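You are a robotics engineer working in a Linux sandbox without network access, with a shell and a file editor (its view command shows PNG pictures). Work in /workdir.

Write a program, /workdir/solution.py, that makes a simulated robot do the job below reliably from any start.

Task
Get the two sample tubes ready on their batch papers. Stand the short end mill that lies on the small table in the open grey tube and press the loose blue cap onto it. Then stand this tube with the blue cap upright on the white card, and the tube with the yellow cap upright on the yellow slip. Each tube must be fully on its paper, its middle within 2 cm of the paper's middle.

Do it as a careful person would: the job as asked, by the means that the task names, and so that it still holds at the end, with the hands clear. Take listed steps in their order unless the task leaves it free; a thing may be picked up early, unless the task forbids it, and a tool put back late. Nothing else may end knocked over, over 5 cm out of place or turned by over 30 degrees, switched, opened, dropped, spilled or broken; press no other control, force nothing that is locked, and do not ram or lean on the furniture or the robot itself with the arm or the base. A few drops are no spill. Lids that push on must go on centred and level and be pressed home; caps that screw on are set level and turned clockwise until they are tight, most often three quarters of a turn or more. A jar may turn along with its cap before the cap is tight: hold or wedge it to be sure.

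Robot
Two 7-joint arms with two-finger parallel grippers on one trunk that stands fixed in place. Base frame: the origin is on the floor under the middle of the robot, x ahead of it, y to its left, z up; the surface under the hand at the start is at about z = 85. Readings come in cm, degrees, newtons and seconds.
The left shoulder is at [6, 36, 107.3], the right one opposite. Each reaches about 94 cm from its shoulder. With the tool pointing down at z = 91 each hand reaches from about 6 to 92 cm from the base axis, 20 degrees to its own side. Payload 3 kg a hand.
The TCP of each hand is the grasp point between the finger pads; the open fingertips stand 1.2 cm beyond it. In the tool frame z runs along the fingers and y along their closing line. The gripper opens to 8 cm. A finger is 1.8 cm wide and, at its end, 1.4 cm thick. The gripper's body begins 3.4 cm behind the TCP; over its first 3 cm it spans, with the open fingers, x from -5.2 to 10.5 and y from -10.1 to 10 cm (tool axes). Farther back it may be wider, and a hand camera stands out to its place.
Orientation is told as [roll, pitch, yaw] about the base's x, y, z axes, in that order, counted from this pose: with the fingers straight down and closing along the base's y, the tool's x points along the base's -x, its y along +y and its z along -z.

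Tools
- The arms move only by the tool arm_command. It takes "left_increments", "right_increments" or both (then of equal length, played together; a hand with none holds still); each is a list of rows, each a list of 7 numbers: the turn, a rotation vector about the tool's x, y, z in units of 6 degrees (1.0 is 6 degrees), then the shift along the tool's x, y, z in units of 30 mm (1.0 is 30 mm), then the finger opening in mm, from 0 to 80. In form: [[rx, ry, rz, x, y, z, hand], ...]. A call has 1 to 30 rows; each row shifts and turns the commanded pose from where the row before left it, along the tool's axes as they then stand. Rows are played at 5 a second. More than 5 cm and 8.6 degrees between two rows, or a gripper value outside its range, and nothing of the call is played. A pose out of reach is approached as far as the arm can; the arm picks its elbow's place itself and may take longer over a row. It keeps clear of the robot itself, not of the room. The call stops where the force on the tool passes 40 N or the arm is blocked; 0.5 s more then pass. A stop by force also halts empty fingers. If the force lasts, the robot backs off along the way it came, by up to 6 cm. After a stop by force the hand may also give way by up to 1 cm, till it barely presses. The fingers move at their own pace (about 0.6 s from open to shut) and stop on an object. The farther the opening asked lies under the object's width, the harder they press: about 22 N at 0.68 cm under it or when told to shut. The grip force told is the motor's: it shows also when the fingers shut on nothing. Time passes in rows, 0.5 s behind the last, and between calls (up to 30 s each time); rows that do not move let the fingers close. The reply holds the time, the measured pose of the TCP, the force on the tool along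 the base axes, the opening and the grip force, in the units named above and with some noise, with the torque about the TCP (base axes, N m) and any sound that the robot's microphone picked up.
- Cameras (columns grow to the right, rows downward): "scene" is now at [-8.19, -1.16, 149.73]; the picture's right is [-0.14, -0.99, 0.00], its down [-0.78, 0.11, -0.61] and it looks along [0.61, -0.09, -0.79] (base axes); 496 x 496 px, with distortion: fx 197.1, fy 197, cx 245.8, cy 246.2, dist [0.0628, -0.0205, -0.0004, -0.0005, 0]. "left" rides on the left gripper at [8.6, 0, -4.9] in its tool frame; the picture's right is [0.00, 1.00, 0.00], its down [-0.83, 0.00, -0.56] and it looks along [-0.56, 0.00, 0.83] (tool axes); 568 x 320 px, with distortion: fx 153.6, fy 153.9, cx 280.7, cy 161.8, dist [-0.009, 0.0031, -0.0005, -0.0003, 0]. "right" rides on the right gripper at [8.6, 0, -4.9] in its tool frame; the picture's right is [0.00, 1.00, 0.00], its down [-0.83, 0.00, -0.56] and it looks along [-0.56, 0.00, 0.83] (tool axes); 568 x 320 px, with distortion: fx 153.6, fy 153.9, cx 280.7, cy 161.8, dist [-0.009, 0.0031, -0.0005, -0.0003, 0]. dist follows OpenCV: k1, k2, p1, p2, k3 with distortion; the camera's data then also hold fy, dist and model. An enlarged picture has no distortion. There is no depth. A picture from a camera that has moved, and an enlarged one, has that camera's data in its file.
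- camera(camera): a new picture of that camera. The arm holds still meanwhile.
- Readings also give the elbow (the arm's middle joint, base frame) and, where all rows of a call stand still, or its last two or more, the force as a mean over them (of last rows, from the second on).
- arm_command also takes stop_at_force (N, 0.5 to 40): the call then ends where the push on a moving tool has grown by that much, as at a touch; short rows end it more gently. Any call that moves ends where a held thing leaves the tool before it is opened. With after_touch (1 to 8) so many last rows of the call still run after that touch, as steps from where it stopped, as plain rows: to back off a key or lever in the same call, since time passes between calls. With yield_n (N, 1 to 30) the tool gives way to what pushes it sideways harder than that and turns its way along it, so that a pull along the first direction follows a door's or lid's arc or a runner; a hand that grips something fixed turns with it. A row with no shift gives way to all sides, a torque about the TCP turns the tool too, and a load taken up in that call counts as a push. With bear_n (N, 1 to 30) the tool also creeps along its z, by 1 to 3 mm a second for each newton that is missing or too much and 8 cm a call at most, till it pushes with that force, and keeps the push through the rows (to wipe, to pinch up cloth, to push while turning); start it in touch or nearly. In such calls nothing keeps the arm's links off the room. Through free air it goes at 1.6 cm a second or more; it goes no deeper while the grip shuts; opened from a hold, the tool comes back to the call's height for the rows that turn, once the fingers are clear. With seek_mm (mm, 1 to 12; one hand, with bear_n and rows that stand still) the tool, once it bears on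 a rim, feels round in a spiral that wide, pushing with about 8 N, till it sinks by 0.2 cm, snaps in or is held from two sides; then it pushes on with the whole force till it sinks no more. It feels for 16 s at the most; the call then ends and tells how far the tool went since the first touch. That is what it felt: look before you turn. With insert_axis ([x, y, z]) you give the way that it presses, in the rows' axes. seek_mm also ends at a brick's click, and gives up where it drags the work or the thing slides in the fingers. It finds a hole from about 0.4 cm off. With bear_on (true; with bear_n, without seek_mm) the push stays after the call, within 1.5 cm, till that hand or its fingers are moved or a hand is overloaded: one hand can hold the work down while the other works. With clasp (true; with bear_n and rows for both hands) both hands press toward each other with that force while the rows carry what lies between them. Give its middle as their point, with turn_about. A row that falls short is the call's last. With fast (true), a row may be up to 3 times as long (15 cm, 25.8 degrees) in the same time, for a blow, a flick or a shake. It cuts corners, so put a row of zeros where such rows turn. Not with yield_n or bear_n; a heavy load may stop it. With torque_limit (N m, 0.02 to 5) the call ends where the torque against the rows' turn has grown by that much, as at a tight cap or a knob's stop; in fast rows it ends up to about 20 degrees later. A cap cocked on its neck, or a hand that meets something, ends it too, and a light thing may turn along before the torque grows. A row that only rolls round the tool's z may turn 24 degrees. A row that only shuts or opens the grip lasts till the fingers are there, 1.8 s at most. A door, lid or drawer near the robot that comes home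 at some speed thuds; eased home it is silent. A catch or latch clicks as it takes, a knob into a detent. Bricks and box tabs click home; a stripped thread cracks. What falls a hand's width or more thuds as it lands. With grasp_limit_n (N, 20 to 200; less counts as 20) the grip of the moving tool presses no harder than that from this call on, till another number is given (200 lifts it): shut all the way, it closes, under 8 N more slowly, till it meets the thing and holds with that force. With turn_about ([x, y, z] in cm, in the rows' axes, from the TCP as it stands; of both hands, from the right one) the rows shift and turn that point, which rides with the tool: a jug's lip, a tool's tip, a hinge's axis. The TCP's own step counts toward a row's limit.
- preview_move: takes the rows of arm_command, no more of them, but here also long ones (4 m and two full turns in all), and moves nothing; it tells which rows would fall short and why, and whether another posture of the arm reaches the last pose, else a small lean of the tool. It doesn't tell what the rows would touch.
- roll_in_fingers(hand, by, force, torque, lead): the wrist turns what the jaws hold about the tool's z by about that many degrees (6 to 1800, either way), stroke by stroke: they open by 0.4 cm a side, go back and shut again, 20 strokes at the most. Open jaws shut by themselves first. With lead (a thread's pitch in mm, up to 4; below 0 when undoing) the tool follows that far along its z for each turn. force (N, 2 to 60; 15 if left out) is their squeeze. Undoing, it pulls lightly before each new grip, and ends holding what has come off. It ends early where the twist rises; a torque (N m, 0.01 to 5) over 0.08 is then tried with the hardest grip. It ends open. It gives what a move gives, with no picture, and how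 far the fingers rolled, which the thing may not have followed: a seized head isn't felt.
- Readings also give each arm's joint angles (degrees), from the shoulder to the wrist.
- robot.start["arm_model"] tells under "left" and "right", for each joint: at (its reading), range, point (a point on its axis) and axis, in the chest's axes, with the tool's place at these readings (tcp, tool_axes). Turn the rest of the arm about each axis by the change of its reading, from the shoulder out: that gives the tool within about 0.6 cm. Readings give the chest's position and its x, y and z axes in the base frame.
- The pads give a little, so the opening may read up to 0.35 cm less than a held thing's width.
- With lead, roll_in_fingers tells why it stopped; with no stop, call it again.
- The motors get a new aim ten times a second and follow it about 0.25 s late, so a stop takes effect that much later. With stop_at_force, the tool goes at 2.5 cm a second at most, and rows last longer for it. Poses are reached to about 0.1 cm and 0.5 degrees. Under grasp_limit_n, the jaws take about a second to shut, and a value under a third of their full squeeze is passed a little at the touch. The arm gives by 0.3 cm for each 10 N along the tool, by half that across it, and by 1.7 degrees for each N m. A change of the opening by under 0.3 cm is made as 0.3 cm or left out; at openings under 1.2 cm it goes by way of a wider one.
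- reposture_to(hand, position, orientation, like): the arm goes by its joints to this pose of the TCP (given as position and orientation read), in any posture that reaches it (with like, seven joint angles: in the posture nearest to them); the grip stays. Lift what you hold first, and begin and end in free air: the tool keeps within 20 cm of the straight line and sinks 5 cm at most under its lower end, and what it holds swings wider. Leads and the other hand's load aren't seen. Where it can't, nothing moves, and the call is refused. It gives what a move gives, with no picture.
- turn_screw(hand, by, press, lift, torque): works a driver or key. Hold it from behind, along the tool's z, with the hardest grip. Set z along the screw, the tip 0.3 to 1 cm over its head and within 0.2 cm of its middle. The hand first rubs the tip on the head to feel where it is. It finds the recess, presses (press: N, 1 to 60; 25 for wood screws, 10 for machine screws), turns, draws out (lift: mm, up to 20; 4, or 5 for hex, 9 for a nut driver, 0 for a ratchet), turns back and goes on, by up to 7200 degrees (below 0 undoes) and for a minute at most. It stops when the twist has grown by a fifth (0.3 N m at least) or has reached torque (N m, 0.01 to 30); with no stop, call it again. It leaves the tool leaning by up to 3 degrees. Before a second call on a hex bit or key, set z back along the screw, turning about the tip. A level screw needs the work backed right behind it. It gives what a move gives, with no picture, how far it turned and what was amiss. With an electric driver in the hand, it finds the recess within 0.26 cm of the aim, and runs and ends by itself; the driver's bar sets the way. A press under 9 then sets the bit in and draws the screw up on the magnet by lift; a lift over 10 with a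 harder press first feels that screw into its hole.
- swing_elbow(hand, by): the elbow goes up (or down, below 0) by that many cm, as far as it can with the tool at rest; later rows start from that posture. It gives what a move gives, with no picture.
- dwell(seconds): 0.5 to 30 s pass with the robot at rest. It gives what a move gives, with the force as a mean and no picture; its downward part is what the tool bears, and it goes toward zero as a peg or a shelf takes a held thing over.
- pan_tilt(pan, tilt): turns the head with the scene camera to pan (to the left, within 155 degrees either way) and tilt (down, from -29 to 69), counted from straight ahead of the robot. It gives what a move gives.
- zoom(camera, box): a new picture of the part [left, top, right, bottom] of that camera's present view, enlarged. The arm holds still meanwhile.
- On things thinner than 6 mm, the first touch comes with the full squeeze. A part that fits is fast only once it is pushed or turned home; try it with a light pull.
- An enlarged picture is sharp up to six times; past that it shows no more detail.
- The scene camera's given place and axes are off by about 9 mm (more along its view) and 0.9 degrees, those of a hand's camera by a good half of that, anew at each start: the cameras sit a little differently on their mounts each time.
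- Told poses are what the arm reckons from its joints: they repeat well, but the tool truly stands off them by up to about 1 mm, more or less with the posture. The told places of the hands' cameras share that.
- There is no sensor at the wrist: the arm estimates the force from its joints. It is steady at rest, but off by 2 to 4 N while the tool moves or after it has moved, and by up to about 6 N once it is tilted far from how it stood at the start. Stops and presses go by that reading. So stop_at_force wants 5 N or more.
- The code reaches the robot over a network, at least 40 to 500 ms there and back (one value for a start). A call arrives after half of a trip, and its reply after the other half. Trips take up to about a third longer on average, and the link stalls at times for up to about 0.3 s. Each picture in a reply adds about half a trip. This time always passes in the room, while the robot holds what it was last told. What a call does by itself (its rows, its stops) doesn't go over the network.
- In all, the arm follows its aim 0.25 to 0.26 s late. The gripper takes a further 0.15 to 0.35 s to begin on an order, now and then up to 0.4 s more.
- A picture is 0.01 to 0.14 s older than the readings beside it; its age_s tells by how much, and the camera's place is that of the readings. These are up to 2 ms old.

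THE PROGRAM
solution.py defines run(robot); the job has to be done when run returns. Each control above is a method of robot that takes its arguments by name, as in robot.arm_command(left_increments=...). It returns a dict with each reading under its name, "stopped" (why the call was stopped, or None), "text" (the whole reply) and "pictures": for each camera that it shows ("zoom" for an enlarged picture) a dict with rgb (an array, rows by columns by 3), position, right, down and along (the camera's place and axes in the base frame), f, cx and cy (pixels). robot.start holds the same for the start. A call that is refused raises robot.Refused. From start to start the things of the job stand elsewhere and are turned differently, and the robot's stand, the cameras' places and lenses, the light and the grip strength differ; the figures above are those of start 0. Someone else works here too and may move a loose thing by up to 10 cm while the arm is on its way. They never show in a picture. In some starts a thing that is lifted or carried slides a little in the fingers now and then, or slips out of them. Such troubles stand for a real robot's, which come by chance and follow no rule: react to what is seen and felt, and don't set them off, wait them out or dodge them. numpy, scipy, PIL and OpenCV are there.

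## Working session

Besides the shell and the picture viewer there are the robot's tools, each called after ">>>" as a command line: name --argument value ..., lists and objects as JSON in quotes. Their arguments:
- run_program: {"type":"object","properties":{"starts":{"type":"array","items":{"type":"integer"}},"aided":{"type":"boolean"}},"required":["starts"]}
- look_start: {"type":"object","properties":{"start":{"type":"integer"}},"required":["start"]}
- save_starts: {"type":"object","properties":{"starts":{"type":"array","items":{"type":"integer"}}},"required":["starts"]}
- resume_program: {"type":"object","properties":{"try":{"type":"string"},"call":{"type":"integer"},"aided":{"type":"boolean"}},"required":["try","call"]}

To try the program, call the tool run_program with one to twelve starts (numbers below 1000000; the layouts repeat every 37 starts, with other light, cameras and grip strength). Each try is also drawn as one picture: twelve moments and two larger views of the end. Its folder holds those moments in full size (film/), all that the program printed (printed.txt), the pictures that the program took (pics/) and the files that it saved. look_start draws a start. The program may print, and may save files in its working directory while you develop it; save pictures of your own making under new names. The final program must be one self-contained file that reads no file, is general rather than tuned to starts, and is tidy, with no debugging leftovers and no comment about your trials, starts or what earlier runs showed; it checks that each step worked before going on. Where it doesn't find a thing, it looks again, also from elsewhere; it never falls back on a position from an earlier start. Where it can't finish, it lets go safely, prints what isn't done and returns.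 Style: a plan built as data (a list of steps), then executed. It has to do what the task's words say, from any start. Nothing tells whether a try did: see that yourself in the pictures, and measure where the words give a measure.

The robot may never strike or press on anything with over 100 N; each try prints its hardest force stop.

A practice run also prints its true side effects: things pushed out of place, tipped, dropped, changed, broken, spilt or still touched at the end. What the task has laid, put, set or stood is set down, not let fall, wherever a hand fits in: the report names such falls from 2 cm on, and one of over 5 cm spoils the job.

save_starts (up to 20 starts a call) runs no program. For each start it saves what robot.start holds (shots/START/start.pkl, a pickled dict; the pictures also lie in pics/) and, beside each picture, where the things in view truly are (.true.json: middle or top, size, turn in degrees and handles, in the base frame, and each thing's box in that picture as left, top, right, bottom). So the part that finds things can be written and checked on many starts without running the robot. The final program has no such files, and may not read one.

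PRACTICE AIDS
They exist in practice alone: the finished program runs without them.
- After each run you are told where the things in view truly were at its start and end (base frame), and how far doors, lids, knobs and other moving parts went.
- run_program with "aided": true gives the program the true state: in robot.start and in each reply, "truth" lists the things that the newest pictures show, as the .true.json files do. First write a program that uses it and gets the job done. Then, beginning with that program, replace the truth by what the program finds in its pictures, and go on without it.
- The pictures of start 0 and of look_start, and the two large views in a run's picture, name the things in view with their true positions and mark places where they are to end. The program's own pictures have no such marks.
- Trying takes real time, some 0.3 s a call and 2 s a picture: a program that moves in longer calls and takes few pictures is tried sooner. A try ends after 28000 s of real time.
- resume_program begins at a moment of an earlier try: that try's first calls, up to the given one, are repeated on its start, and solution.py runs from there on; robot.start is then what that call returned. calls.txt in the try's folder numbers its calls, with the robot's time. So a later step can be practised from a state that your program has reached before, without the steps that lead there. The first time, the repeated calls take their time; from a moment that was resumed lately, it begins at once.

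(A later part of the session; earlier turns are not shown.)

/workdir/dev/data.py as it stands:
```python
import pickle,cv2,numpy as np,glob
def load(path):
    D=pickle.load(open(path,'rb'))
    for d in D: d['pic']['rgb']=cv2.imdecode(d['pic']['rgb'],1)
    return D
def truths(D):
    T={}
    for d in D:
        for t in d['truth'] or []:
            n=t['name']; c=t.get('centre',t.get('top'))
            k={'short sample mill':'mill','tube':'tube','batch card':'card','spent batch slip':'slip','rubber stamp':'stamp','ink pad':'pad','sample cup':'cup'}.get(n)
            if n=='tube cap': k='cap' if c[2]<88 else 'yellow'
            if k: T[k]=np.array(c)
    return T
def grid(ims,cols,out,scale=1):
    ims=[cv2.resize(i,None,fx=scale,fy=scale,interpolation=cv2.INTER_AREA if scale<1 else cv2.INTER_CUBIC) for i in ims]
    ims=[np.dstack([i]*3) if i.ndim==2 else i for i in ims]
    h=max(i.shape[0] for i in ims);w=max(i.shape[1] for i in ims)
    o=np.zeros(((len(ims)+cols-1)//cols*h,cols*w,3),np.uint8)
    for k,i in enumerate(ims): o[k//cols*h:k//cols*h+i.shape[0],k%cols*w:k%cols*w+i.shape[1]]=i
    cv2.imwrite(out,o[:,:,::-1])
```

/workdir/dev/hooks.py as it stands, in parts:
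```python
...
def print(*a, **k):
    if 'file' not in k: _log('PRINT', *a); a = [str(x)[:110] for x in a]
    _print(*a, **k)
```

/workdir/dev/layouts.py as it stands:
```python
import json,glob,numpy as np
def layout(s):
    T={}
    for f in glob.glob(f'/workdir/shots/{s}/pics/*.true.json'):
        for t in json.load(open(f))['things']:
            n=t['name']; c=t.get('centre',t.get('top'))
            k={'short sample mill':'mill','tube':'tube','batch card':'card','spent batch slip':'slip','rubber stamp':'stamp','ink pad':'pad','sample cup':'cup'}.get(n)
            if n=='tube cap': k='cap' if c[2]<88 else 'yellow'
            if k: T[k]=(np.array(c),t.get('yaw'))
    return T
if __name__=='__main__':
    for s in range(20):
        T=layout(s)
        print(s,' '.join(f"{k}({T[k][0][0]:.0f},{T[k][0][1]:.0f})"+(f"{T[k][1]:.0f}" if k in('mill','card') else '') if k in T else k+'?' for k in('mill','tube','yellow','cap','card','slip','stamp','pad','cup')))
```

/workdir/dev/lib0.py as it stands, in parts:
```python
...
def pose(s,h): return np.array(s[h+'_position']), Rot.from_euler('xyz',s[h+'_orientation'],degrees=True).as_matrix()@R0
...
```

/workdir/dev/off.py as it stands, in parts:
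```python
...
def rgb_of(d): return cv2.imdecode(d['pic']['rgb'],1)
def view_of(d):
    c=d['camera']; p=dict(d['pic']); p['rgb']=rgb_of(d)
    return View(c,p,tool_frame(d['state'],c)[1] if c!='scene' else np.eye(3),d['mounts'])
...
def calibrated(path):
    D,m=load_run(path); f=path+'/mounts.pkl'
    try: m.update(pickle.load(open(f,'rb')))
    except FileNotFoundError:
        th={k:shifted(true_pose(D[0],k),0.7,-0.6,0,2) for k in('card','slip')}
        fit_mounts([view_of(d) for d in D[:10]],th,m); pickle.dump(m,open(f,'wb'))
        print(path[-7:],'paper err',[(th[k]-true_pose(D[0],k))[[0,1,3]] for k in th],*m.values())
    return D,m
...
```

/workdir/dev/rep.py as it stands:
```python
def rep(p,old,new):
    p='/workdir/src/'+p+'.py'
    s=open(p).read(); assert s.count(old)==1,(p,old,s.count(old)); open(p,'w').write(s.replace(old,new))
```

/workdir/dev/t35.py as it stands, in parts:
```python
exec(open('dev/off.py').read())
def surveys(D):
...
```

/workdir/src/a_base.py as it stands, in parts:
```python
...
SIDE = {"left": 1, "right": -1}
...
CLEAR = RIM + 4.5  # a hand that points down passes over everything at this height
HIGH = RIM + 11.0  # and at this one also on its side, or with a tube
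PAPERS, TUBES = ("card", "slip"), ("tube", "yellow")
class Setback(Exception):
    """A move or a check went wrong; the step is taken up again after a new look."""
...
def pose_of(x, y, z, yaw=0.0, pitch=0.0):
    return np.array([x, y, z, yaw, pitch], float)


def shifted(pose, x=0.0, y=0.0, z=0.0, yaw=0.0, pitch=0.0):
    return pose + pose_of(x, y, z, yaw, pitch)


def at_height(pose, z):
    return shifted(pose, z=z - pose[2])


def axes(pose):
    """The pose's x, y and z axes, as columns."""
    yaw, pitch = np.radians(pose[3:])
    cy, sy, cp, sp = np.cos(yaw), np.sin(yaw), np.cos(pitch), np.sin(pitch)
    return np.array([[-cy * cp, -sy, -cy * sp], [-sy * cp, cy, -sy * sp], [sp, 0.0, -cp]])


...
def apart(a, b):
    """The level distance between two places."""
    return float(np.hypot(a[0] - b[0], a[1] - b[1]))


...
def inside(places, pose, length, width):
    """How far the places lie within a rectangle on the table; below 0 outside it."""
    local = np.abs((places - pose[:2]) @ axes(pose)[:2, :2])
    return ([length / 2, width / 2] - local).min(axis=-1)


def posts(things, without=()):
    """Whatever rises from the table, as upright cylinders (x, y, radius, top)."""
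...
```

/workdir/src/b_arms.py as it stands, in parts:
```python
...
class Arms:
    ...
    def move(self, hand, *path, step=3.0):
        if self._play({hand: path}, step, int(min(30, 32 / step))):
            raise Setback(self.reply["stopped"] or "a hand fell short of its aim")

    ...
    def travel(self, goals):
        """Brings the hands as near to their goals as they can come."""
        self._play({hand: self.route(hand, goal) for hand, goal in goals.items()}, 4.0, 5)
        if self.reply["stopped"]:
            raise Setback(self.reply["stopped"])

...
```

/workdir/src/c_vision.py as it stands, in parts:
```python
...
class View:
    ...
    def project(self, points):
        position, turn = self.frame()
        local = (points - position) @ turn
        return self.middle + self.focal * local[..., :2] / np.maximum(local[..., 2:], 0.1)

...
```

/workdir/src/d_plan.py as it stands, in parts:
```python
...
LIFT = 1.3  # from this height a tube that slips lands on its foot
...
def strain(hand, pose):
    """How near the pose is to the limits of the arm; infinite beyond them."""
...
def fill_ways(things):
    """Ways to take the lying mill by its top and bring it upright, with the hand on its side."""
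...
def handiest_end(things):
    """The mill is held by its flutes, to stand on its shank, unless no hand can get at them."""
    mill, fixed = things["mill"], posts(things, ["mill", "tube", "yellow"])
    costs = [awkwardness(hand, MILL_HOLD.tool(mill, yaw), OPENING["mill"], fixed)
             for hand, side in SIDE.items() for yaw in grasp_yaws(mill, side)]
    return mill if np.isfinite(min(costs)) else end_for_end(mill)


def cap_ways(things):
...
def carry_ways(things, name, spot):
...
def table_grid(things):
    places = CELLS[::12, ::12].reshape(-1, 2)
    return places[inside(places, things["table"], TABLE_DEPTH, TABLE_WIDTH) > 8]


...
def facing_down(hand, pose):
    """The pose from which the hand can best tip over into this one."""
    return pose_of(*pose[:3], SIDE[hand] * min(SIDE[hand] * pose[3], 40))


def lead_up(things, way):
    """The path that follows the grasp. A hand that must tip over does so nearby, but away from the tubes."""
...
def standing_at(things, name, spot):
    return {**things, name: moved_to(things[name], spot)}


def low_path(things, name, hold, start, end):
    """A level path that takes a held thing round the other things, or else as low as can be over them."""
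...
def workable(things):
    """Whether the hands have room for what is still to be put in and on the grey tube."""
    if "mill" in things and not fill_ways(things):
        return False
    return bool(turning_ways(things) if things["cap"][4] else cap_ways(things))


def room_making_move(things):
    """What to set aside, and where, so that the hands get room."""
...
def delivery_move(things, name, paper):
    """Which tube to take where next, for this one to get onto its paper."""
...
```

```bash
cd /workdir && python3 - <<'E'
import sys; sys.path.insert(0,'dev')
from rep import rep
rep('d_plan','''    def cost(pose):
        nearest = min(apart(pose, things[name]) for name in TUBES)
        return apart(pose, raised) + 5 * strain(way.hand, pose) + 4 * max(0, 11 - nearest)

    tipped = min((pose_of(*place, HIGH, *way.release[3:]) for place in table_grid(things)), key=cost)
    return [raised, facing_down(way.hand, pose_of(*raised[:3], *tipped[3:])), tipped]
''','''    def tipping(place):
        tipped = pose_of(*place, HIGH, *way.release[3:])
        return facing_down(way.hand, at_height(tipped, raised[2])), tipped

    def cost(place):
        nearest = min(apart(place, things[name]) for name in TUBES)
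        effort = max(strain(way.hand, pose) for pose in np.linspace(*tipping(place), 5))
        return apart(place, raised) + 5 * effort + 4 * max(0, 11 - nearest)

    return [raised, *tipping(min(table_grid(things), key=cost))]
''')
rep('e_job','''            self.arms.move(hand, at_height(here, HIGH), facing_down(hand, at_height(here, HIGH + 1)), step=2.0)
''','''            self.arms.move(hand, at_height(here, HIGH), step=2.0)
            self.arms.travel({hand: facing_down(hand, at_height(here, HIGH + 1))})
''')
E
python3 - <<'E'
import sys; sys.path.insert(0,'/workdir/dev')
from layouts import layout
for s in range(37):
    T=layout(s)
    print(s,' '.join(f"{k}({T[k][0][0]:.0f},{T[k][0][1]:.0f})"+(f"{T[k][1]:.0f}" if k in('mill','card','pad') and T[k][1] is not None else '') if k in T else k+'?' for k in('mill','tube','yellow','cap','card','slip','stamp','pad','cup')))
E
cat dev/t5.py
```

```text
0 mill(56,7)90 tube(58,12) yellow(40,19) cap(54,-14) card(68,-24)90 slip(66,20) stamp(50,-27) pad(33,-22)90 cup(30,0)
1 mill(56,-3)90 tube(58,-18) yellow(38,16) cap(54,-24) card(68,-34)90 slip(66,10) stamp(50,-37) pad(33,-32)90 cup(30,-10)
2 mill(56,7)90 tube(37,-5) yellow(53,-0) cap(54,-14) card(68,-24)90 slip(66,20) stamp(50,-27) pad(33,-22)90 cup(30,0)
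3 mill(54,-7)-90 tube(62,15) yellow(72,-18) cap(56,14) card(42,24)-90 slip(44,-20) stamp(60,27) pad(77,22)-90 cup(80,0)
4 mill(54,-7)-90 tube(35,20) yellow(50,-30) cap(56,14) card(42,24)-90 slip(44,-20) stamp(60,27) pad(77,22)-90 cup(80,0)
5 mill(66,7)90 tube(53,9) yellow(58,3) cap(64,-14) card(78,-24)90 slip(76,20) stamp(60,-27) pad(43,-22)90 cup(40,0)
6 mill(66,2)90 tube(52,-13) yellow(62,24) cap(64,-19) card(78,-29)90 slip(76,15) stamp(60,-32) pad(43,-27)90 cup(40,-5)
7 mill(66,7)90 tube(72,3) yellow(76,33) cap(64,-14) card(78,-24)90 slip(76,20) stamp(60,-27) pad(43,-22)90 cup(40,0)
8 mill(56,7)90 tube(61,-13) yellow(43,15) cap(54,-14) card(68,-24)90 slip(66,20) stamp(50,-27) pad(33,-22)90 cup(30,0)
9 mill(54,-7)-90 tube(45,-4) yellow(69,-2) cap(56,14) card(42,24)-90 slip(44,-20) stamp(60,27) pad(77,22)-90 cup(80,0)
10 mill(61,7)90 tube(80,-3) yellow(53,7) cap(59,-14) card(73,-24)90 slip(71,20) stamp(55,-27) pad(38,-22)90 cup(35,0)
11 mill(62,7)90 tube(81,-13) yellow(41,11) cap(59,-14) card(73,-24)90 slip(71,20) stamp(55,-27) pad(38,-22)90 cup(35,0)
12 mill(56,2)90 tube(76,0) yellow(56,18) cap(54,-19) card(68,-29)90 slip(66,15) stamp(50,-32) pad(33,-27)90 cup(30,-5)
13 mill(56,-3)90 tube(36,-19) yellow(55,0) cap(54,-24) card(68,-34)90 slip(66,10) stamp(50,-37) pad(33,-32)90 cup(30,-10)
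14 mill(61,7)90 tube(60,-6) yellow(44,25) cap(59,-14) card(73,-24)90 slip(71,20) stamp(55,-27) pad(38,-22)90 cup(35,0)
15 mill(56,2)90 tube(58,-7) yellow(48,9) cap(54,-19) card(68,-29)90 slip(66,15) stamp(50,-32) pad(33,-27)90 cup(30,-5)
16 mill(54,-7)-90 tube(56,-14) yellow(67,-10) cap(56,14) card(42,24)-90 slip(44,-20) stamp(60,27) pad(77,22)-90 cup(80,0)
17 mill(56,-3)90 tube(49,-20) yellow(54,10) cap(54,-24) card(68,-34)90 slip(66,10) stamp(50,-37) pad(33,-32)90 cup(30,-10)
18 mill(56,7)90 tube(75,-15) yellow(26,15) cap(54,-14) card(68,-24)90 slip(66,20) stamp(50,-27) pad(33,-22)90 cup(30,0)
19 mill(62,-3)90 tube(69,-24) yellow(44,-8) cap(59,-24) card(73,-34)90 slip(71,10) stamp(55,-37) pad(38,-32)90 cup(35,-10)
20 mill(54,-7)-90 tube(73,-2) yellow(80,-33) cap(56,14) card(42,24)-90 slip(44,-20) stamp(60,27) pad(77,22)-90 cup(80,0)
21 mill(56,7)90 tube(53,-5) yellow(38,6) cap(54,-14) card(68,-24)90 slip(66,20) stamp(50,-27) pad(33,-22)90 cup(30,0)
22 mill(54,-7)-90 tube(67,10) yellow(60,-23) cap(56,14) card(42,24)-90 slip(44,-20) stamp(60,27) pad(77,22)-90 cup?
23 mill(56,2)90 tube(48,-21) yellow(42,26) cap(54,-19) card(68,-29)90 slip(66,15) stamp(50,-32) pad(33,-27)90 cup?
24 mill(56,2)90 tube(44,-3) yellow(60,20) cap(54,-19) card(68,-29)90 slip(66,15) stamp(50,-32) pad(33,-27)90 cup(30,-5)
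25 mill(54,-7)-90 tube(50,-13) yellow(81,-12) cap(56,14) card(42,24)-90 slip(44,-20) stamp(60,27) pad(77,22)-90 cup(80,0)
26 mill(66,7)90 tube(57,6) yellow(34,16) cap(64,-14) card(78,-24)90 slip(76,20) stamp(60,-27) pad(43,-22)90 cup(40,0)
27 mill(72,2)90 tube(68,7) yellow(56,16) cap(69,-19) card(83,-29)90 slip(81,15) stamp(65,-32) pad(48,-27)90 cup(45,-5)
28 mill(62,2)90 tube(73,-6) yellow(46,24) cap(59,-19) card(73,-29)90 slip(71,15) stamp(55,-32) pad(38,-27)90 cup(35,-5)
29 mill(62,7)90 tube(59,3) yellow(70,12) cap(59,-14) card(73,-24)90 slip(71,20) stamp(55,-27) pad(38,-22)90 cup(35,0)
30 mill(62,7)90 tube(45,4) yellow(59,15) cap(59,-14) card(73,-24)90 slip(71,20) stamp(55,-27) pad(38,-22)90 cup(35,0)
31 mill(56,2)90 tube(72,-14) yellow(48,16) cap(54,-19) card(68,-29)90 slip(66,15) stamp(50,-32) pad(33,-27)90 cup(30,-5)
32 mill(56,7)90 tube(56,-27) yellow(39,31) cap(54,-14) card(68,-24)90 slip(66,20) stamp(50,-27) pad(33,-22)90 cup(30,0)
33 mill(66,7)90 tube(70,-26) yellow(59,22) cap(64,-14) card(78,-24)90 slip(76,20) stamp(60,-27) pad(43,-22)90 cup(40,0)
34 mill(48,-2)-90 tube(38,14) yellow(68,-7) cap(51,19) card(37,29)-90 slip(39,-15) stamp(55,32) pad(72,27)-90 cup(75,5)
35 mill(56,2)90 tube(76,-11) yellow(42,26) cap(54,-19) card(68,-29)90 slip(66,15) stamp(50,-32) pad(33,-27)90 cup(30,-5)
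36 mill(56,2)90 tube(48,8) yellow(59,15) cap(54,-19) card(68,-29)90 slip(66,15) stamp(50,-32) pad(33,-27)90 cup(30,-5)
import sys,time; sys.path.insert(0,'dev')
from layouts import layout
exec(open('src/a_base.py').read()+open('src/d_plan.py').read())
np.set_printoptions(precision=0,suppress=True,linewidth=200)
def things_of(s):
    T=layout(s); th={}
    for k,(c,yaw) in T.items():
        th[k]=pose_of(*c)
    flip=T['mill'][1]<0
    th['mill'][3:]=(0 if flip else 180),-90
    for k in('tube','yellow'): th[k][2]=89.7
    for k in('card','slip'): th[k][3]=90
    return th
if __name__=='__main__':
  for s in range(20):
    th=things_of(s); t=time.time(); out=[]
    for i in range(4):
        if workable(th): break
        n,spot=room_making_move(th); w=carry_ways(th,n,spot)[0]; out.append(f'{n}{th[n][:2]}->{spot} {w.hand[0]}{w.grasp[3:]}'); th=standing_at(th,n,spot)
    w=fill_ways(th)[0]; out.append(f'fill {w.hand[0]} {w.grasp[3]:.0f} {w.release[3]:.0f} c{w.cost:.1f}'); del th['mill']
    w=cap_ways(th)[0]; out.append(f'cap {w.hand[0]} {w.grasp[3]:.0f} {w.release[3]:.0f} c{w.cost:.1f}'); del th['cap']
    for n,p in(('tube','card'),('yellow','slip')):
        while apart(th[n],th[p])>1:
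            spot=next_stop(th,n,th[p]); w=carry_ways(th,n,spot)[0]
            path=low_path(th,n,w.hold,shifted(w.grasp,z=LIFT),shifted(w.release,z=LIFT))
            out.append(f'{n} {w.hand[0]}{w.grasp[3:]} c{w.cost:.1f} {len(path)}'); th=standing_at(th,n,spot)
    print(s,f'{time.time()-t:.1f}s',' | '.join(out))
```

```bash
cd /workdir && cat > dev/t36.py <<'E'
exec(open('dev/off.py').read())
from layouts import layout
np.set_printoptions(precision=0,suppress=True,linewidth=200)
def things_of(s):
    T=layout(s); th={k:pose_of(*c) for k,(c,yaw) in T.items()}
    flip=T['mill'][1]<0
    th['mill'][3:]=(0 if flip else 180),-90
    for k in('tube','yellow'): th[k][2]=89.7
    for k in('card','slip'): th[k][3]=90
    th['pad'][3]=180 if flip else 0
    sg=-1 if flip else 1
    th['table']=pose_of(th['cap'][0]-4*sg,th['cap'][1]+14*sg,85)
    if 'cup' not in th: th['cup']=pose_of(th['table'][0]-20*sg,th['table'][1],88)
    return th
def span(hand,pose):
    along = axes(pose)[:, 2]; wrist = pose[:3] - 20.7 * along
    reach = wrist - [6, 36 * SIDE[hand], 107.3]
    return np.hypot(reach @ along, np.linalg.norm(np.cross(reach, along)) - 8.8)
def worst(hand,path):
    P=np.vstack([np.linspace(a,b,8) for a,b in zip(path,path[1:])]); s=[span(hand,p) for p in P]; return min(s),max(s)
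def simulate(th):
    out=[]; bad=[]
    def note(what,hand,path):
        lo,hi=worst(hand,path)
        if hi>70.3 or lo<26: bad.append(f'{what} span {lo:.1f} {hi:.1f}')
    def carry(n,spot,paper=None):
        nonlocal th
        w=carry_ways(th,n,spot)[0]; out.append(f'{n}->{spot[:2]}{w.hand[0]}')
        a,b=shifted(w.grasp,z=LIFT),shifted(w.release,z=LIFT)
        note('carry '+n,w.hand,[at_height(w.grasp,CLEAR),w.grasp,a,*low_path(th,n,w.hold,a,b),at_height(b,CLEAR)]); th=standing_at(th,n,spot)
    for i in range(5):
        th['mill']=handiest_end(th)
        if workable(th): break
        carry(*room_making_move(th))
    else: raise Setback('livelock fill')
    w=fill_ways(th)[0]; out.append(f'fill{w.hand[0]}'); note('fill',w.hand,[at_height(w.grasp,CLEAR),w.grasp,*lead_up(th,w),at_height(w.release,HIGH),w.release]); del th['mill']
    w=cap_ways(th)[0]; note('cap',w.hand,[at_height(w.grasp,CLEAR),w.grasp,at_height(w.grasp,CLEAR),at_height(w.release,CLEAR)]); del th['cap']
    for n,p in(('tube','card'),('yellow','slip')):
        for i in range(5):
            if apart(th[n],th[p])<1: break
            carry(*delivery_move(th,n,p))
        else: raise Setback('livelock '+n)
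    return out,bad
if __name__=='__main__':
  rng=np.random.default_rng(int(sys.argv[1])); which=sys.argv[2].split(','); N=int(sys.argv[3]); cnt={}
  for s in range(int(sys.argv[1])%2,37,2):
    for k in range(N):
        th=things_of(s); name=which[k%len(which)]
        if name!='none':
            for _ in range(100):
                a=rng.uniform(0,2*np.pi); p=shifted(th[name],*(rng.uniform(4,10)*np.array([np.cos(a),np.sin(a)])),yaw=rng.uniform(-40,40)*(name in('mill','card','slip')))
                mine=posts({name:p}) if name not in PAPERS else np.array([[*p[:2],4,0]]); other=posts(th,[name])
                if (np.linalg.norm(mine[:,None,:2]-other[:,:2],axis=-1)-mine[:,2:3]-other[:,2]).min()>0.5 and inside(p[:2],th['table'],55,70)>(5 if name in('mill',*PAPERS) else 3): break
            th[name]=p
        p=th.get(name)
        try:
            out,bad=simulate(th); cnt[len(out)]=cnt.get(len(out),0)+1
            if bad: print(s,name,p,bad,out,flush=True)
        except (Setback,IndexError) as e: print(s,name,p,'FAIL',repr(e),flush=True); cnt['fail']=cnt.get('fail',0)+1
  print(cnt)
E
export OMP_NUM_THREADS=1; (timeout 570 python3 dev/t36.py 0 none,mill,mill,mill,mill,mill,mill,mill 8 > /tmp/a.txt & timeout 570 python3 dev/t36.py 1 none,mill,mill,mill,mill,mill,mill,mill 8 > /tmp/b.txt; wait); cat /tmp/a.txt /tmp/b.txt | cut -c1-220
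```

```text
6 mill [ 73.  -0.  86. 201. -90.] ['fill span 61.2 71.0'] ['tube->[60. -9.]r', 'filll', 'tube->[ 78. -29.]r', 'yellow->[76. 15.]l']
26 mill [ 72.   2.  86. 143. -90.] ['fill span 42.7 70.5'] ['filll', 'tube->[ 78. -24.]r', 'yellow->[76. 20.]l']
{4: 64, 3: 81, 5: 7}
7 mill [ 65.   2.  86. 172. -90.] ['carry tube span 55.8 70.8'] ['tube->[57. -3.]l', 'filll', 'tube->[ 78. -24.]r', 'yellow->[76. 20.]l']
27 mill [ 79.  -1.  86. 187. -90.] ['fill span 57.9 70.6'] ['tube->[66. -9.]l', 'filll', 'tube->[ 83. -29.]r', 'yellow->[81. 15.]l']
27 mill [ 71.  -3.  86. 205. -90.] ['fill span 58.2 70.6'] ['tube->[63. -9.]l', 'filll', 'tube->[ 83. -29.]r', 'yellow->[81. 15.]l']
29 mill [ 63.  13.  86. 183. -90.] ['fill span 58.4 70.7'] ['yellow->[57. 21.]l', 'fillr', 'tube->[ 73. -24.]r', 'yellow->[71. 20.]l']
{4: 90, 3: 41, 5: 13}
```

```bash
cd /workdir && export OMP_NUM_THREADS=1; (timeout 570 python3 dev/t36.py 2 cap,tube,yellow,card,slip 15 > /tmp/a.txt & timeout 570 python3 dev/t36.py 3 cap,tube,yellow,card,slip 15 > /tmp/b.txt; wait); cat /tmp/a.txt /tmp/b.txt | cut -c1-220
```

```text
2 yellow [50.  9. 90.  0.  0.] ['fill span 24.8 58.1'] ['tube->[42.  6.]l', 'filll', 'tube->[ 68. -24.]r', 'yellow->[66. 20.]l']
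4 cap [59. 20. 86.  0.  0.] FAIL Setback('livelock fill')
8 cap [ 50. -17.  86.   0.   0.] FAIL Setback('livelock fill')
14 cap [ 57. -18.  86.   0.   0.] FAIL Setback('livelock fill')
16 cap [60. 17. 86.  0.  0.] FAIL Setback('livelock fill')
18 cap [ 52. -19.  86.   0.   0.] FAIL Setback('livelock fill')
20 cap [57. 19. 86.  0.  0.] FAIL Setback('livelock fill')
22 cap [59. 19. 86.  0.  0.] FAIL Setback('livelock fill')
24 cap [ 52. -23.  86.   0.   0.] FAIL Setback('livelock fill')
24 cap [ 46. -24.  86.   0.   0.] FAIL Setback('livelock fill')
30 cap [ 61. -20.  86.   0.   0.] FAIL Setback('livelock fill')
34 cap [60. 22. 86.  0.  0.] FAIL Setback('livelock fill')
36 cap [ 53. -24.  86.   0.   0.] FAIL Setback('livelock fill')
36 tube [39.  7. 90.  0.  0.] ['fill span 25.3 57.1'] ['yellow->[54. 21.]l', 'filll', 'tube->[ 68. -29.]r', 'yellow->[66. 15.]l']
36 cap [ 55. -25.  86.   0.   0.] FAIL Setback('livelock fill')
{4: 129, 3: 122, 5: 21, 'fail': 13}
1 cap [ 52. -29.  86.   0.   0.] FAIL Setback('livelock fill')
5 cap [ 67. -22.  86.   0.   0.] FAIL Setback('livelock fill')
9 cap [56. 20. 86.  0.  0.] FAIL Setback('livelock fill')
15 cap [ 44. -21.  86.   0.   0.] FAIL Setback('livelock fill')
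17 cap [ 52. -30.  86.   0.   0.] FAIL Setback('livelock fill')
17 cap [ 50. -28.  86.   0.   0.] FAIL Setback('livelock fill')
19 cap [ 62. -29.  86.   0.   0.] FAIL Setback('livelock fill')
21 cap [ 52. -21.  86.   0.   0.] FAIL Setback('livelock fill')
23 cap [ 56. -24.  86.   0.   0.] FAIL Setback('livelock fill')
27 cap [ 63. -26.  86.   0.   0.] FAIL Setback('livelock fill')
27 cap [ 63. -26.  86.   0.   0.] FAIL Setback('livelock fill')
33 cap [ 56. -18.  86.   0.   0.] FAIL Setback('livelock fill')
33 cap [ 62. -20.  86.   0.   0.] FAIL Setback('livelock fill')
35 cap [ 54. -27.  86.   0.   0.] FAIL Setback('livelock fill')
{3: 87, 4: 141, 'fail': 14, 5: 28}
```

```bash
cd /workdir && python3 - <<'E'
import glob,re,numpy as np,pickle
for r in sorted(glob.glob('runs/*/data.pkl')):
    try: D=pickle.load(open(r,'rb'))
    except Exception: continue
    out=[]
    for a,b in zip(D,D[1:]):
        for k in a.get('truth',{}):
            if a['truth'][k] is None or b['truth'].get(k) is None: continue
            p,q=a['truth'][k][0],b['truth'][k][0]; d=np.linalg.norm(p-q)
            own=any(('carry' in x['name'] and k in x['name']) or 'deliver' in x['name'] or 'check_hold' in x['name'] or 'cap_on' in x['name'] or 'lower' in x['name'] for x in (a,b))
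            if d>1 and (k in('card','slip','stamp','cup','pad') or (not own and abs(p[2]-q[2])<0.3)): out.append(f"{k}{p[:2].round(0)}->{q[:2].round(0)} {a['truth'][k][1]}->{b['truth'][k][1]} {a['name'][-22:]}>{b['name'][-22:]}")
    if out: print(r[5:-9],' | '.join(out)[:330])
E
python3 - <<'E'
import json
for t in json.load(open('/workdir/shots/0/pics/000_scene.true.json'))['things']: print(t)
E
```

```text
{'name': 'short sample mill', 'centre': [56.5, 7.0, 85.5], 'size': [1.0, 1.0, 8.9], 'yaw': 90.0, 'tilt': 90, 'foot_top_z': [85.0, 86.0], 'box': [212, 220, 214, 235]}
{'name': 'tube', 'top': [58.2, 11.5, 85.4], 'size': [1.6, 1.6], 'yaw': 72.0}
{'name': 'short tool tube', 'centre': [58.2, 11.5, 89.7], 'size': [2.8, 2.8, 9.4], 'yaw': 72.0, 'tilt': 0, 'foot_top_z': [85.0, 94.4], 'box': [196, 208, 206, 228]}
{'name': 'batch card', 'centre': [68.0, -24.0, 85.0], 'size': [12.7, 7.6, 0.0], 'yaw': 90.0, 'tilt': 0, 'foot_top_z': [85.0, 85.0], 'box': [261, 199, 290, 211]}
{'name': 'short tool tube', 'centre': [39.5, 19.4, 89.7], 'size': [2.8, 2.8, 9.4], 'yaw': 55.0, 'tilt': 0, 'foot_top_z': [85.0, 94.4], 'box': [172, 250, 185, 266]}
{'name': 'spent batch slip', 'centre': [66.0, 20.0, 85.0], 'corners': [[62.2, 26.3, 85.0], [62.2, 13.6, 85.0], [69.8, 13.7, 85.0], [69.8, 26.3, 85.0]], 'top_z': 85.1, 'own_corners': [[69.8, 13.7, 85.0], [69.8, 26.3, 85.0], [62.2, 26.3, 85.0], [62.2, 13.6, 85.0]], 'lies_open': 1.0, 'box': [170, 209, 198, 223]}
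{'name': 'tube cap', 'centre': [39.5, 19.4, 94.0], 'size': [3.3, 3.2, 1.4], 'yaw': 55.0, 'tilt': 0, 'foot_top_z': [93.3, 94.7], 'box': [170, 243, 180, 253]}
{'name': 'rubber stamp', 'centre': [50.0, -27.0, 88.9], 'size': [6.2, 3.2, 7.8], 'yaw': 90.0, 'tilt': 0, 'foot_top_z': [85.0, 92.8], 'handles': [[50.0, -27.0, 91.1]], 'box': [284, 216, 300, 233]}
{'name': 'tube cap', 'centre': [54.0, -14.0, 85.7], 'size': [3.3, 3.2, 1.4], 'yaw': 90.0, 'tilt': 0, 'foot_top_z': [85.0, 86.4], 'box': [257, 223, 264, 230]}
{'name': 'ink pad', 'centre': [33.0, -22.0, 85.8], 'size': [11.0, 14.4, 1.6], 'yaw': 90.0, 'tilt': 0, 'foot_top_z': [85.0, 86.6], 'box': [273, 245, 311, 282]}
{'name': 'emergency stop', 'centre': [64.7, -62.0, 113.0], 'handles': [[65.0, -62.0, 113.0]], 'moves': 'slides', 'axis': [-1.0, 0.0, 0.0], 'now': -0.0, 'shut_open': [0.0, 0.8]}
{'name': 'sample cup', 'centre': [30.0, 0.0, 88.0], 'size': [7.2, 7.0, 6.0], 'yaw': 90.0, 'tilt': 0, 'foot_top_z': [85.0, 91.0], 'box': [223, 260, 244, 285]}Traceback (most recent call last):
  File "<stdin>", line 8, in <module>
TypeError: list indices must be integers or slices, not dict
```

```bash
cd /workdir && python3 - <<'E'
import glob,re,numpy as np,pickle
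for r in sorted(glob.glob('runs/*/data.pkl')):
    try: D=pickle.load(open(r,'rb'))
    except Exception: continue
    if not D or not isinstance(D[0].get('truth'),dict): continue
    out=[]
    for a,b in zip(D,D[1:]):
        for k in a.get('truth',{}):
            if a['truth'][k] is None or b['truth'].get(k) is None: continue
            p,q=a['truth'][k][0],b['truth'][k][0]; d=np.linalg.norm(p-q)
            own=any(('carry' in x['name'] and k in x['name']) or 'deliver' in x['name'] or 'check_hold' in x['name'] or 'cap_on' in x['name'] or 'lower' in x['name'] for x in (a,b))
            if d>1 and (k in('card','slip','stamp','cup','pad') or (not own and abs(p[2]-q[2])<0.3)): out.append(f"{k}{p[:2].round(0)}->{q[:2].round(0)} {a['truth'][k][1]}->{b['truth'][k][1]} {a['name'][-22:]}>{b['name'][-22:]}")
    if out: print(r[5:-9],' | '.join(out)[:330])
E
```

```text
009_start0 mill[56.  7.]->[56.  8.] 90.0->99.0 fill/take/examine:mill>survey/table_views
010_start10 mill[61.  7.]->[62.  9.] 90.0->-93.0 fill/take/examine:mill>survey/table_views
010_start4 mill[54. -7.]->[55.  1.] -90.0->108.0 fill/take/examine:mill>fill/take/examine:mill
012_start19 mill[62. -3.]->[ 63. -11.] 91.0->-73.0 mine_mill/examine:mill>fill/take/examine:mill
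013_start0 cap[ 54. -13.]->[ 60. -21.] 93.0->-11.0 _two_sides/examine:cap>survey/table_views | cap[ 60. -20.]->[ 59. -20.] -2.0->-1.0 _two_sides/examine:cap>survey/table_views
013_start13 mill[56. -3.]->[67.  4.] 90.0->130.0 mine_mill/examine:mill>survey/table_views
013_start2 mill[56.  7.]->[59.  1.] 90.0->81.0 mine_mill/examine:mill>survey/table_views
016_start37 mill[56.  7.]->[49. 10.] 90.0->-89.0 mine_mill/examine:mill>survey/table_views
016_start45 mill[56.  7.]->[50.  8.] 90.0->90.0 mine_mill/examine:mill>survey/table_views
017_start80 mill[66.  2.]->[67.  8.] 90.0->-143.0 mine_mill/examine:mill>survey/table_views | mill[67.  8.]->[76.  3.] -144.0->75.0 mine_mill/examine:mill>survey/table_views
018_start92 mill[56.  7.]->[61. 10.] 90.0->-135.0 mine_mill/examine:mill>survey/table_views | mill[61. 10.]->[68.  2.] -135.0->46.0 mine_mill/examine:mill>survey/table_views
019_start114 mill[54. -7.]->[ 57. -16.] -90.0->-139.0 mine_mill/examine:mill>survey/table_views
```

```bash
cd /workdir && cat > dev/t37.py <<'E'
exec(open('dev/off.py').read())
D,m=calibrated('runs/025_start32')
S=[d for d in D if d['name']=='survey/table_views']
ims=[]
for d in (S[4],S[6],S[7]):
    v=view_of(d); im=rgb_of(d); st=np.array([50,-27,85.]); c=v.project(st+[0,0,3]).astype(int); h=40 if d['camera']!='scene' else 60; k=480/(2*h)
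    im=cv2.copyMakeBorder(im,h,h,h,h,cv2.BORDER_CONSTANT); x,y=c
    crop=cv2.resize(im[y:y+2*h,x:x+2*h],(480,480),interpolation=cv2.INTER_CUBIC)
    for r,z in((3.8,2.5),(1.9,7.8),(1.9,6.0)):
        a=np.linspace(0,6.3,40); P=st+np.c_[r*np.cos(a),r*np.sin(a),0*a+z]
        for u in (v.project(P)-c+h+0.5)*k: cv2.circle(crop,tuple(int(t) for t in u),1,(255,0,0),-1)
    for sx,sy in product((-1.6,1.6),(-3.1,3.1)):
        for z in (0,2.5): cv2.circle(crop,tuple(int(t) for t in (v.project(st+[sx,sy,z])-c+h+0.5)*k),3,(0,0,255),-1)
    ims.append(crop)
cv2.imwrite('dev/m.png',np.hstack(ims)[...,::-1])
E
python3 dev/t37.py
```

```text
(no output)
```

View /workdir/dev/m.png

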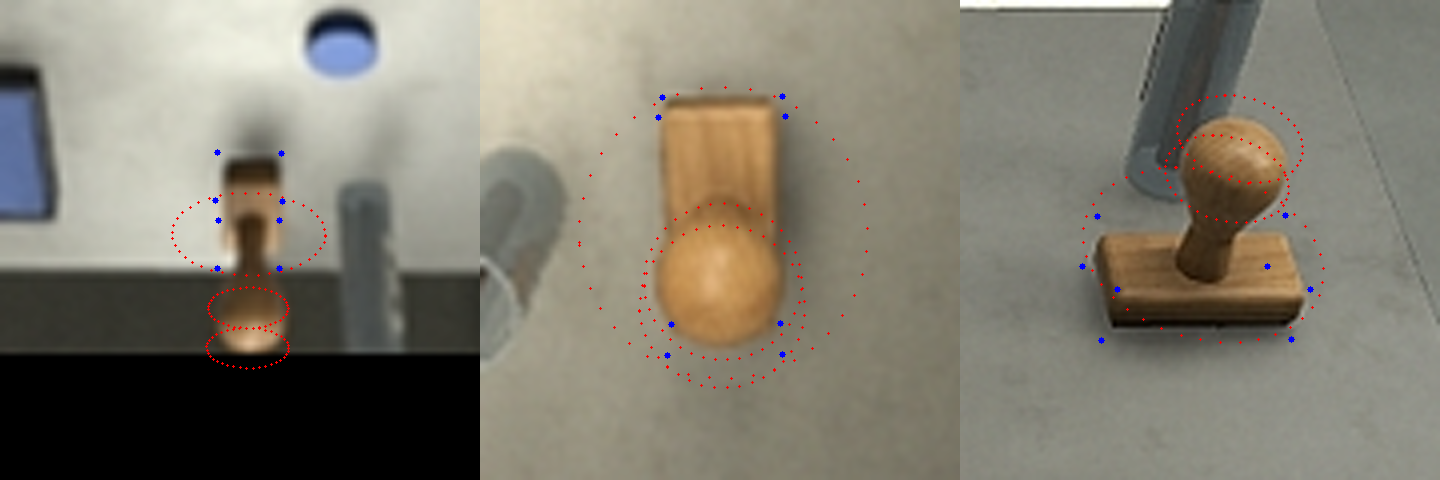

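```bash
cd /workdir && grep -H PREVIEW runs/0{09,1*,2*}/log.txt runs/0{09,1,2}*/log.txt 2>/dev/null | sort -u | cut -c6-230 | head -30
```

```text
009_start4/log.txt:[ 76  119.0] PREVIEW right hand would fall short: row 5, 6 (row 5: the arm would meet the other arm; short by 6.0 cm and 0.0 degrees; another posture of the arm reaches the last pose)
009_start4/log.txt:[ 78  119.9] PREVIEW right hand would fall short: row 5, 6 (row 5: the arm would meet the other arm; short by 6.0 cm and 0.0 degrees; another posture of the arm reaches the last pose)
009_start4/log.txt:[ 80  120.9] PREVIEW right hand would fall short: row 5, 6 (row 5: the arm would meet the other arm; short by 6.0 cm and 0.0 degrees; another posture of the arm reaches the last pose)
009_start4/log.txt:[ 82  121.9] PREVIEW right hand would fall short: row 5, 6 (row 5: the arm would meet the other arm; short by 6.0 cm and 0.0 degrees; another posture of the arm reaches the last pose)
009_start4/log.txt:[ 84  122.9] PREVIEW right hand would fall short: row 5, 6 (row 5: the arm would meet the other arm; short by 6.0 cm and 0.0 degrees; another posture of the arm reaches the last pose)
009_start4/log.txt:[ 86  123.8] PREVIEW right hand would fall short: row 5, 6 (row 5: the arm would meet the other arm; short by 6.0 cm and 0.0 degrees; another posture of the arm reaches the last pose)
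009_start4/log.txt:[ 88  124.8] PREVIEW right hand would fall short: row 5, 6 (row 5: the arm would meet the other arm; short by 6.0 cm and 0.0 degrees; another posture of the arm reaches the last pose)
009_start4/log.txt:[ 90  125.7] PREVIEW right hand would fall short: row 5, 6 (row 5: the arm would meet the other arm; short by 6.0 cm and 0.0 degrees; another posture of the arm reaches the last pose)
009_start4/log.txt:[ 92  126.7] PREVIEW right hand would fall short: row 5, 6 (row 5: the arm would meet the other arm; short by 6.0 cm and 0.0 degrees; another posture of the arm reaches the last pose)
009_start4/log.txt:[ 94  127.7] PREVIEW right hand would fall short: row 5, 6 (row 5: the arm would meet the other arm; short by 6.0 cm and 0.0 degrees; another posture of the arm reaches the last pose)
009_start4/log.txt:[ 96  128.8] PREVIEW right hand would fall short: row 5, 6 (row 5: the arm would meet the other arm; short by 6.0 cm and 0.0 degrees; another posture of the arm reaches the last pose)
009_start4/log.txt:[ 98  129.8] PREVIEW right hand would fall short: row 5, 6 (row 5: the arm would meet the other arm; short by 6.0 cm and 0.0 degrees; another posture of the arm reaches the last pose)
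009_start4/log.txt:[105  138.2] PREVIEW right hand would fall short: row 5, 6 (row 5: the arm would meet the other arm; short by 6.0 cm and 0.0 degrees; another posture of the arm reaches the last pose)
009_start4/log.txt:[107  139.1] PREVIEW right hand would fall short: row 5, 6 (row 5: the arm would meet the other arm; short by 6.0 cm and 0.0 degrees; another posture of the arm reaches the last pose)
009_start4/log.txt:[109  140.1] PREVIEW right hand would fall short: row 5, 6 (row 5: the arm would meet the other arm; short by 6.0 cm and 0.0 degrees; another posture of the arm reaches the last pose)
009_start4/log.txt:[111  141.0] PREVIEW right hand would fall short: row 5, 6 (row 5: the arm would meet the other arm; short by 6.0 cm and 0.0 degrees; another posture of the arm reaches the last pose)
009_start4/log.txt:[113  142.0] PREVIEW right hand would fall short: row 5, 6 (row 5: the arm would meet the other arm; short by 6.0 cm and 0.0 degrees; another posture of the arm reaches the last pose)
009_start4/log.txt:[115  143.0] PREVIEW right hand would fall short: row 5, 6 (row 5: the arm would meet the other arm; short by 6.0 cm and 0.0 degrees; another posture of the arm reaches the last pose)
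009_start4/log.txt:[117  144.1] PREVIEW right hand would fall short: row 5, 6 (row 5: the arm would meet the other arm; short by 6.0 cm and 0.0 degrees; another posture of the arm reaches the last pose)
009_start4/log.txt:[119  145.1] PREVIEW right hand would fall short: row 5, 6 (row 5: the arm would meet the other arm; short by 6.0 cm and 0.0 degrees; another posture of the arm reaches the last pose)
009_start4/log.txt:[121  146.1] PREVIEW right hand would fall short: row 5, 6 (row 5: the arm would meet the other arm; short by 6.0 cm and 0.0 degrees; another posture of the arm reaches the last pose)
009_start4/log.txt:[123  147.0] PREVIEW right hand would fall short: row 5, 6 (row 5: the arm would meet the other arm; short by 6.0 cm and 0.0 degrees; another posture of the arm reaches the last pose)
009_start4/log.txt:[125  147.9] PREVIEW right hand would fall short: row 5, 6 (row 5: the arm would meet the other arm; short by 6.0 cm and 0.0 degrees; another posture of the arm reaches the last pose)
009_start4/log.txt:[127  148.9] PREVIEW right hand would fall short: row 5, 6 (row 5: the arm would meet the other arm; short by 6.0 cm and 0.0 degrees; another posture of the arm reaches the last pose)
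009_start4/log.txt:[134  157.2] PREVIEW right hand would fall short: row 5, 6 (row 5: the arm would meet the other arm; short by 6.0 cm and 0.0 degrees; another posture of the arm reaches the last pose)
009_start4/log.txt:[136  158.1] PREVIEW right hand would fall short: row 5, 6 (row 5: the arm would meet the other arm; short by 6.0 cm and 0.0 degrees; another posture of the arm reaches the last pose)
009_start4/log.txt:[138  159.1] PREVIEW right hand would fall short: row 5, 6 (row 5: the arm would meet the other arm; short by 6.0 cm and 0.0 degrees; another posture of the arm reaches the last pose)
009_start4/log.txt:[140  160.0] PREVIEW right hand would fall short: row 5, 6 (row 5: the arm would meet the other arm; short by 6.0 cm and 0.0 degrees; another posture of the arm reaches the last pose)
009_start4/log.txt:[142  161.0] PREVIEW right hand would fall short: row 5, 6 (row 5: the arm would meet the other arm; short by 6.0 cm and 0.0 degrees; another posture of the arm reaches the last pose)
009_start4/log.txt:[144  162.0] PREVIEW right hand would fall short: row 5, 6 (row 5: the arm would meet the other arm; short by 6.0 cm and 0.0 degrees; another posture of the arm reaches the last pose)
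```

```bash
cd /workdir && grep -H PREVIEW runs/0[12]*/log.txt | cut -c6-200 | head -20
```

```text
025_start27/log.txt:[ 74   86.5] PREVIEW left hand would fall short: row 12 (row 12: the arm is stretched; short by 2.2 cm and 23.0 degrees; another posture of the arm reaches the last pose)
025_start27/log.txt:[113  134.7] PREVIEW left hand would fall short: row 11, 12 (row 11: the arm is stretched; short by 0.4 cm and 4.0 degrees; another posture of the arm reaches the last pose)
025_start27/log.txt:[152  182.7] PREVIEW left hand would fall short: row 11, 12 (row 11: the arm is stretched; short by 0.5 cm and 6.0 degrees; another posture of the arm reaches the last pose)
```

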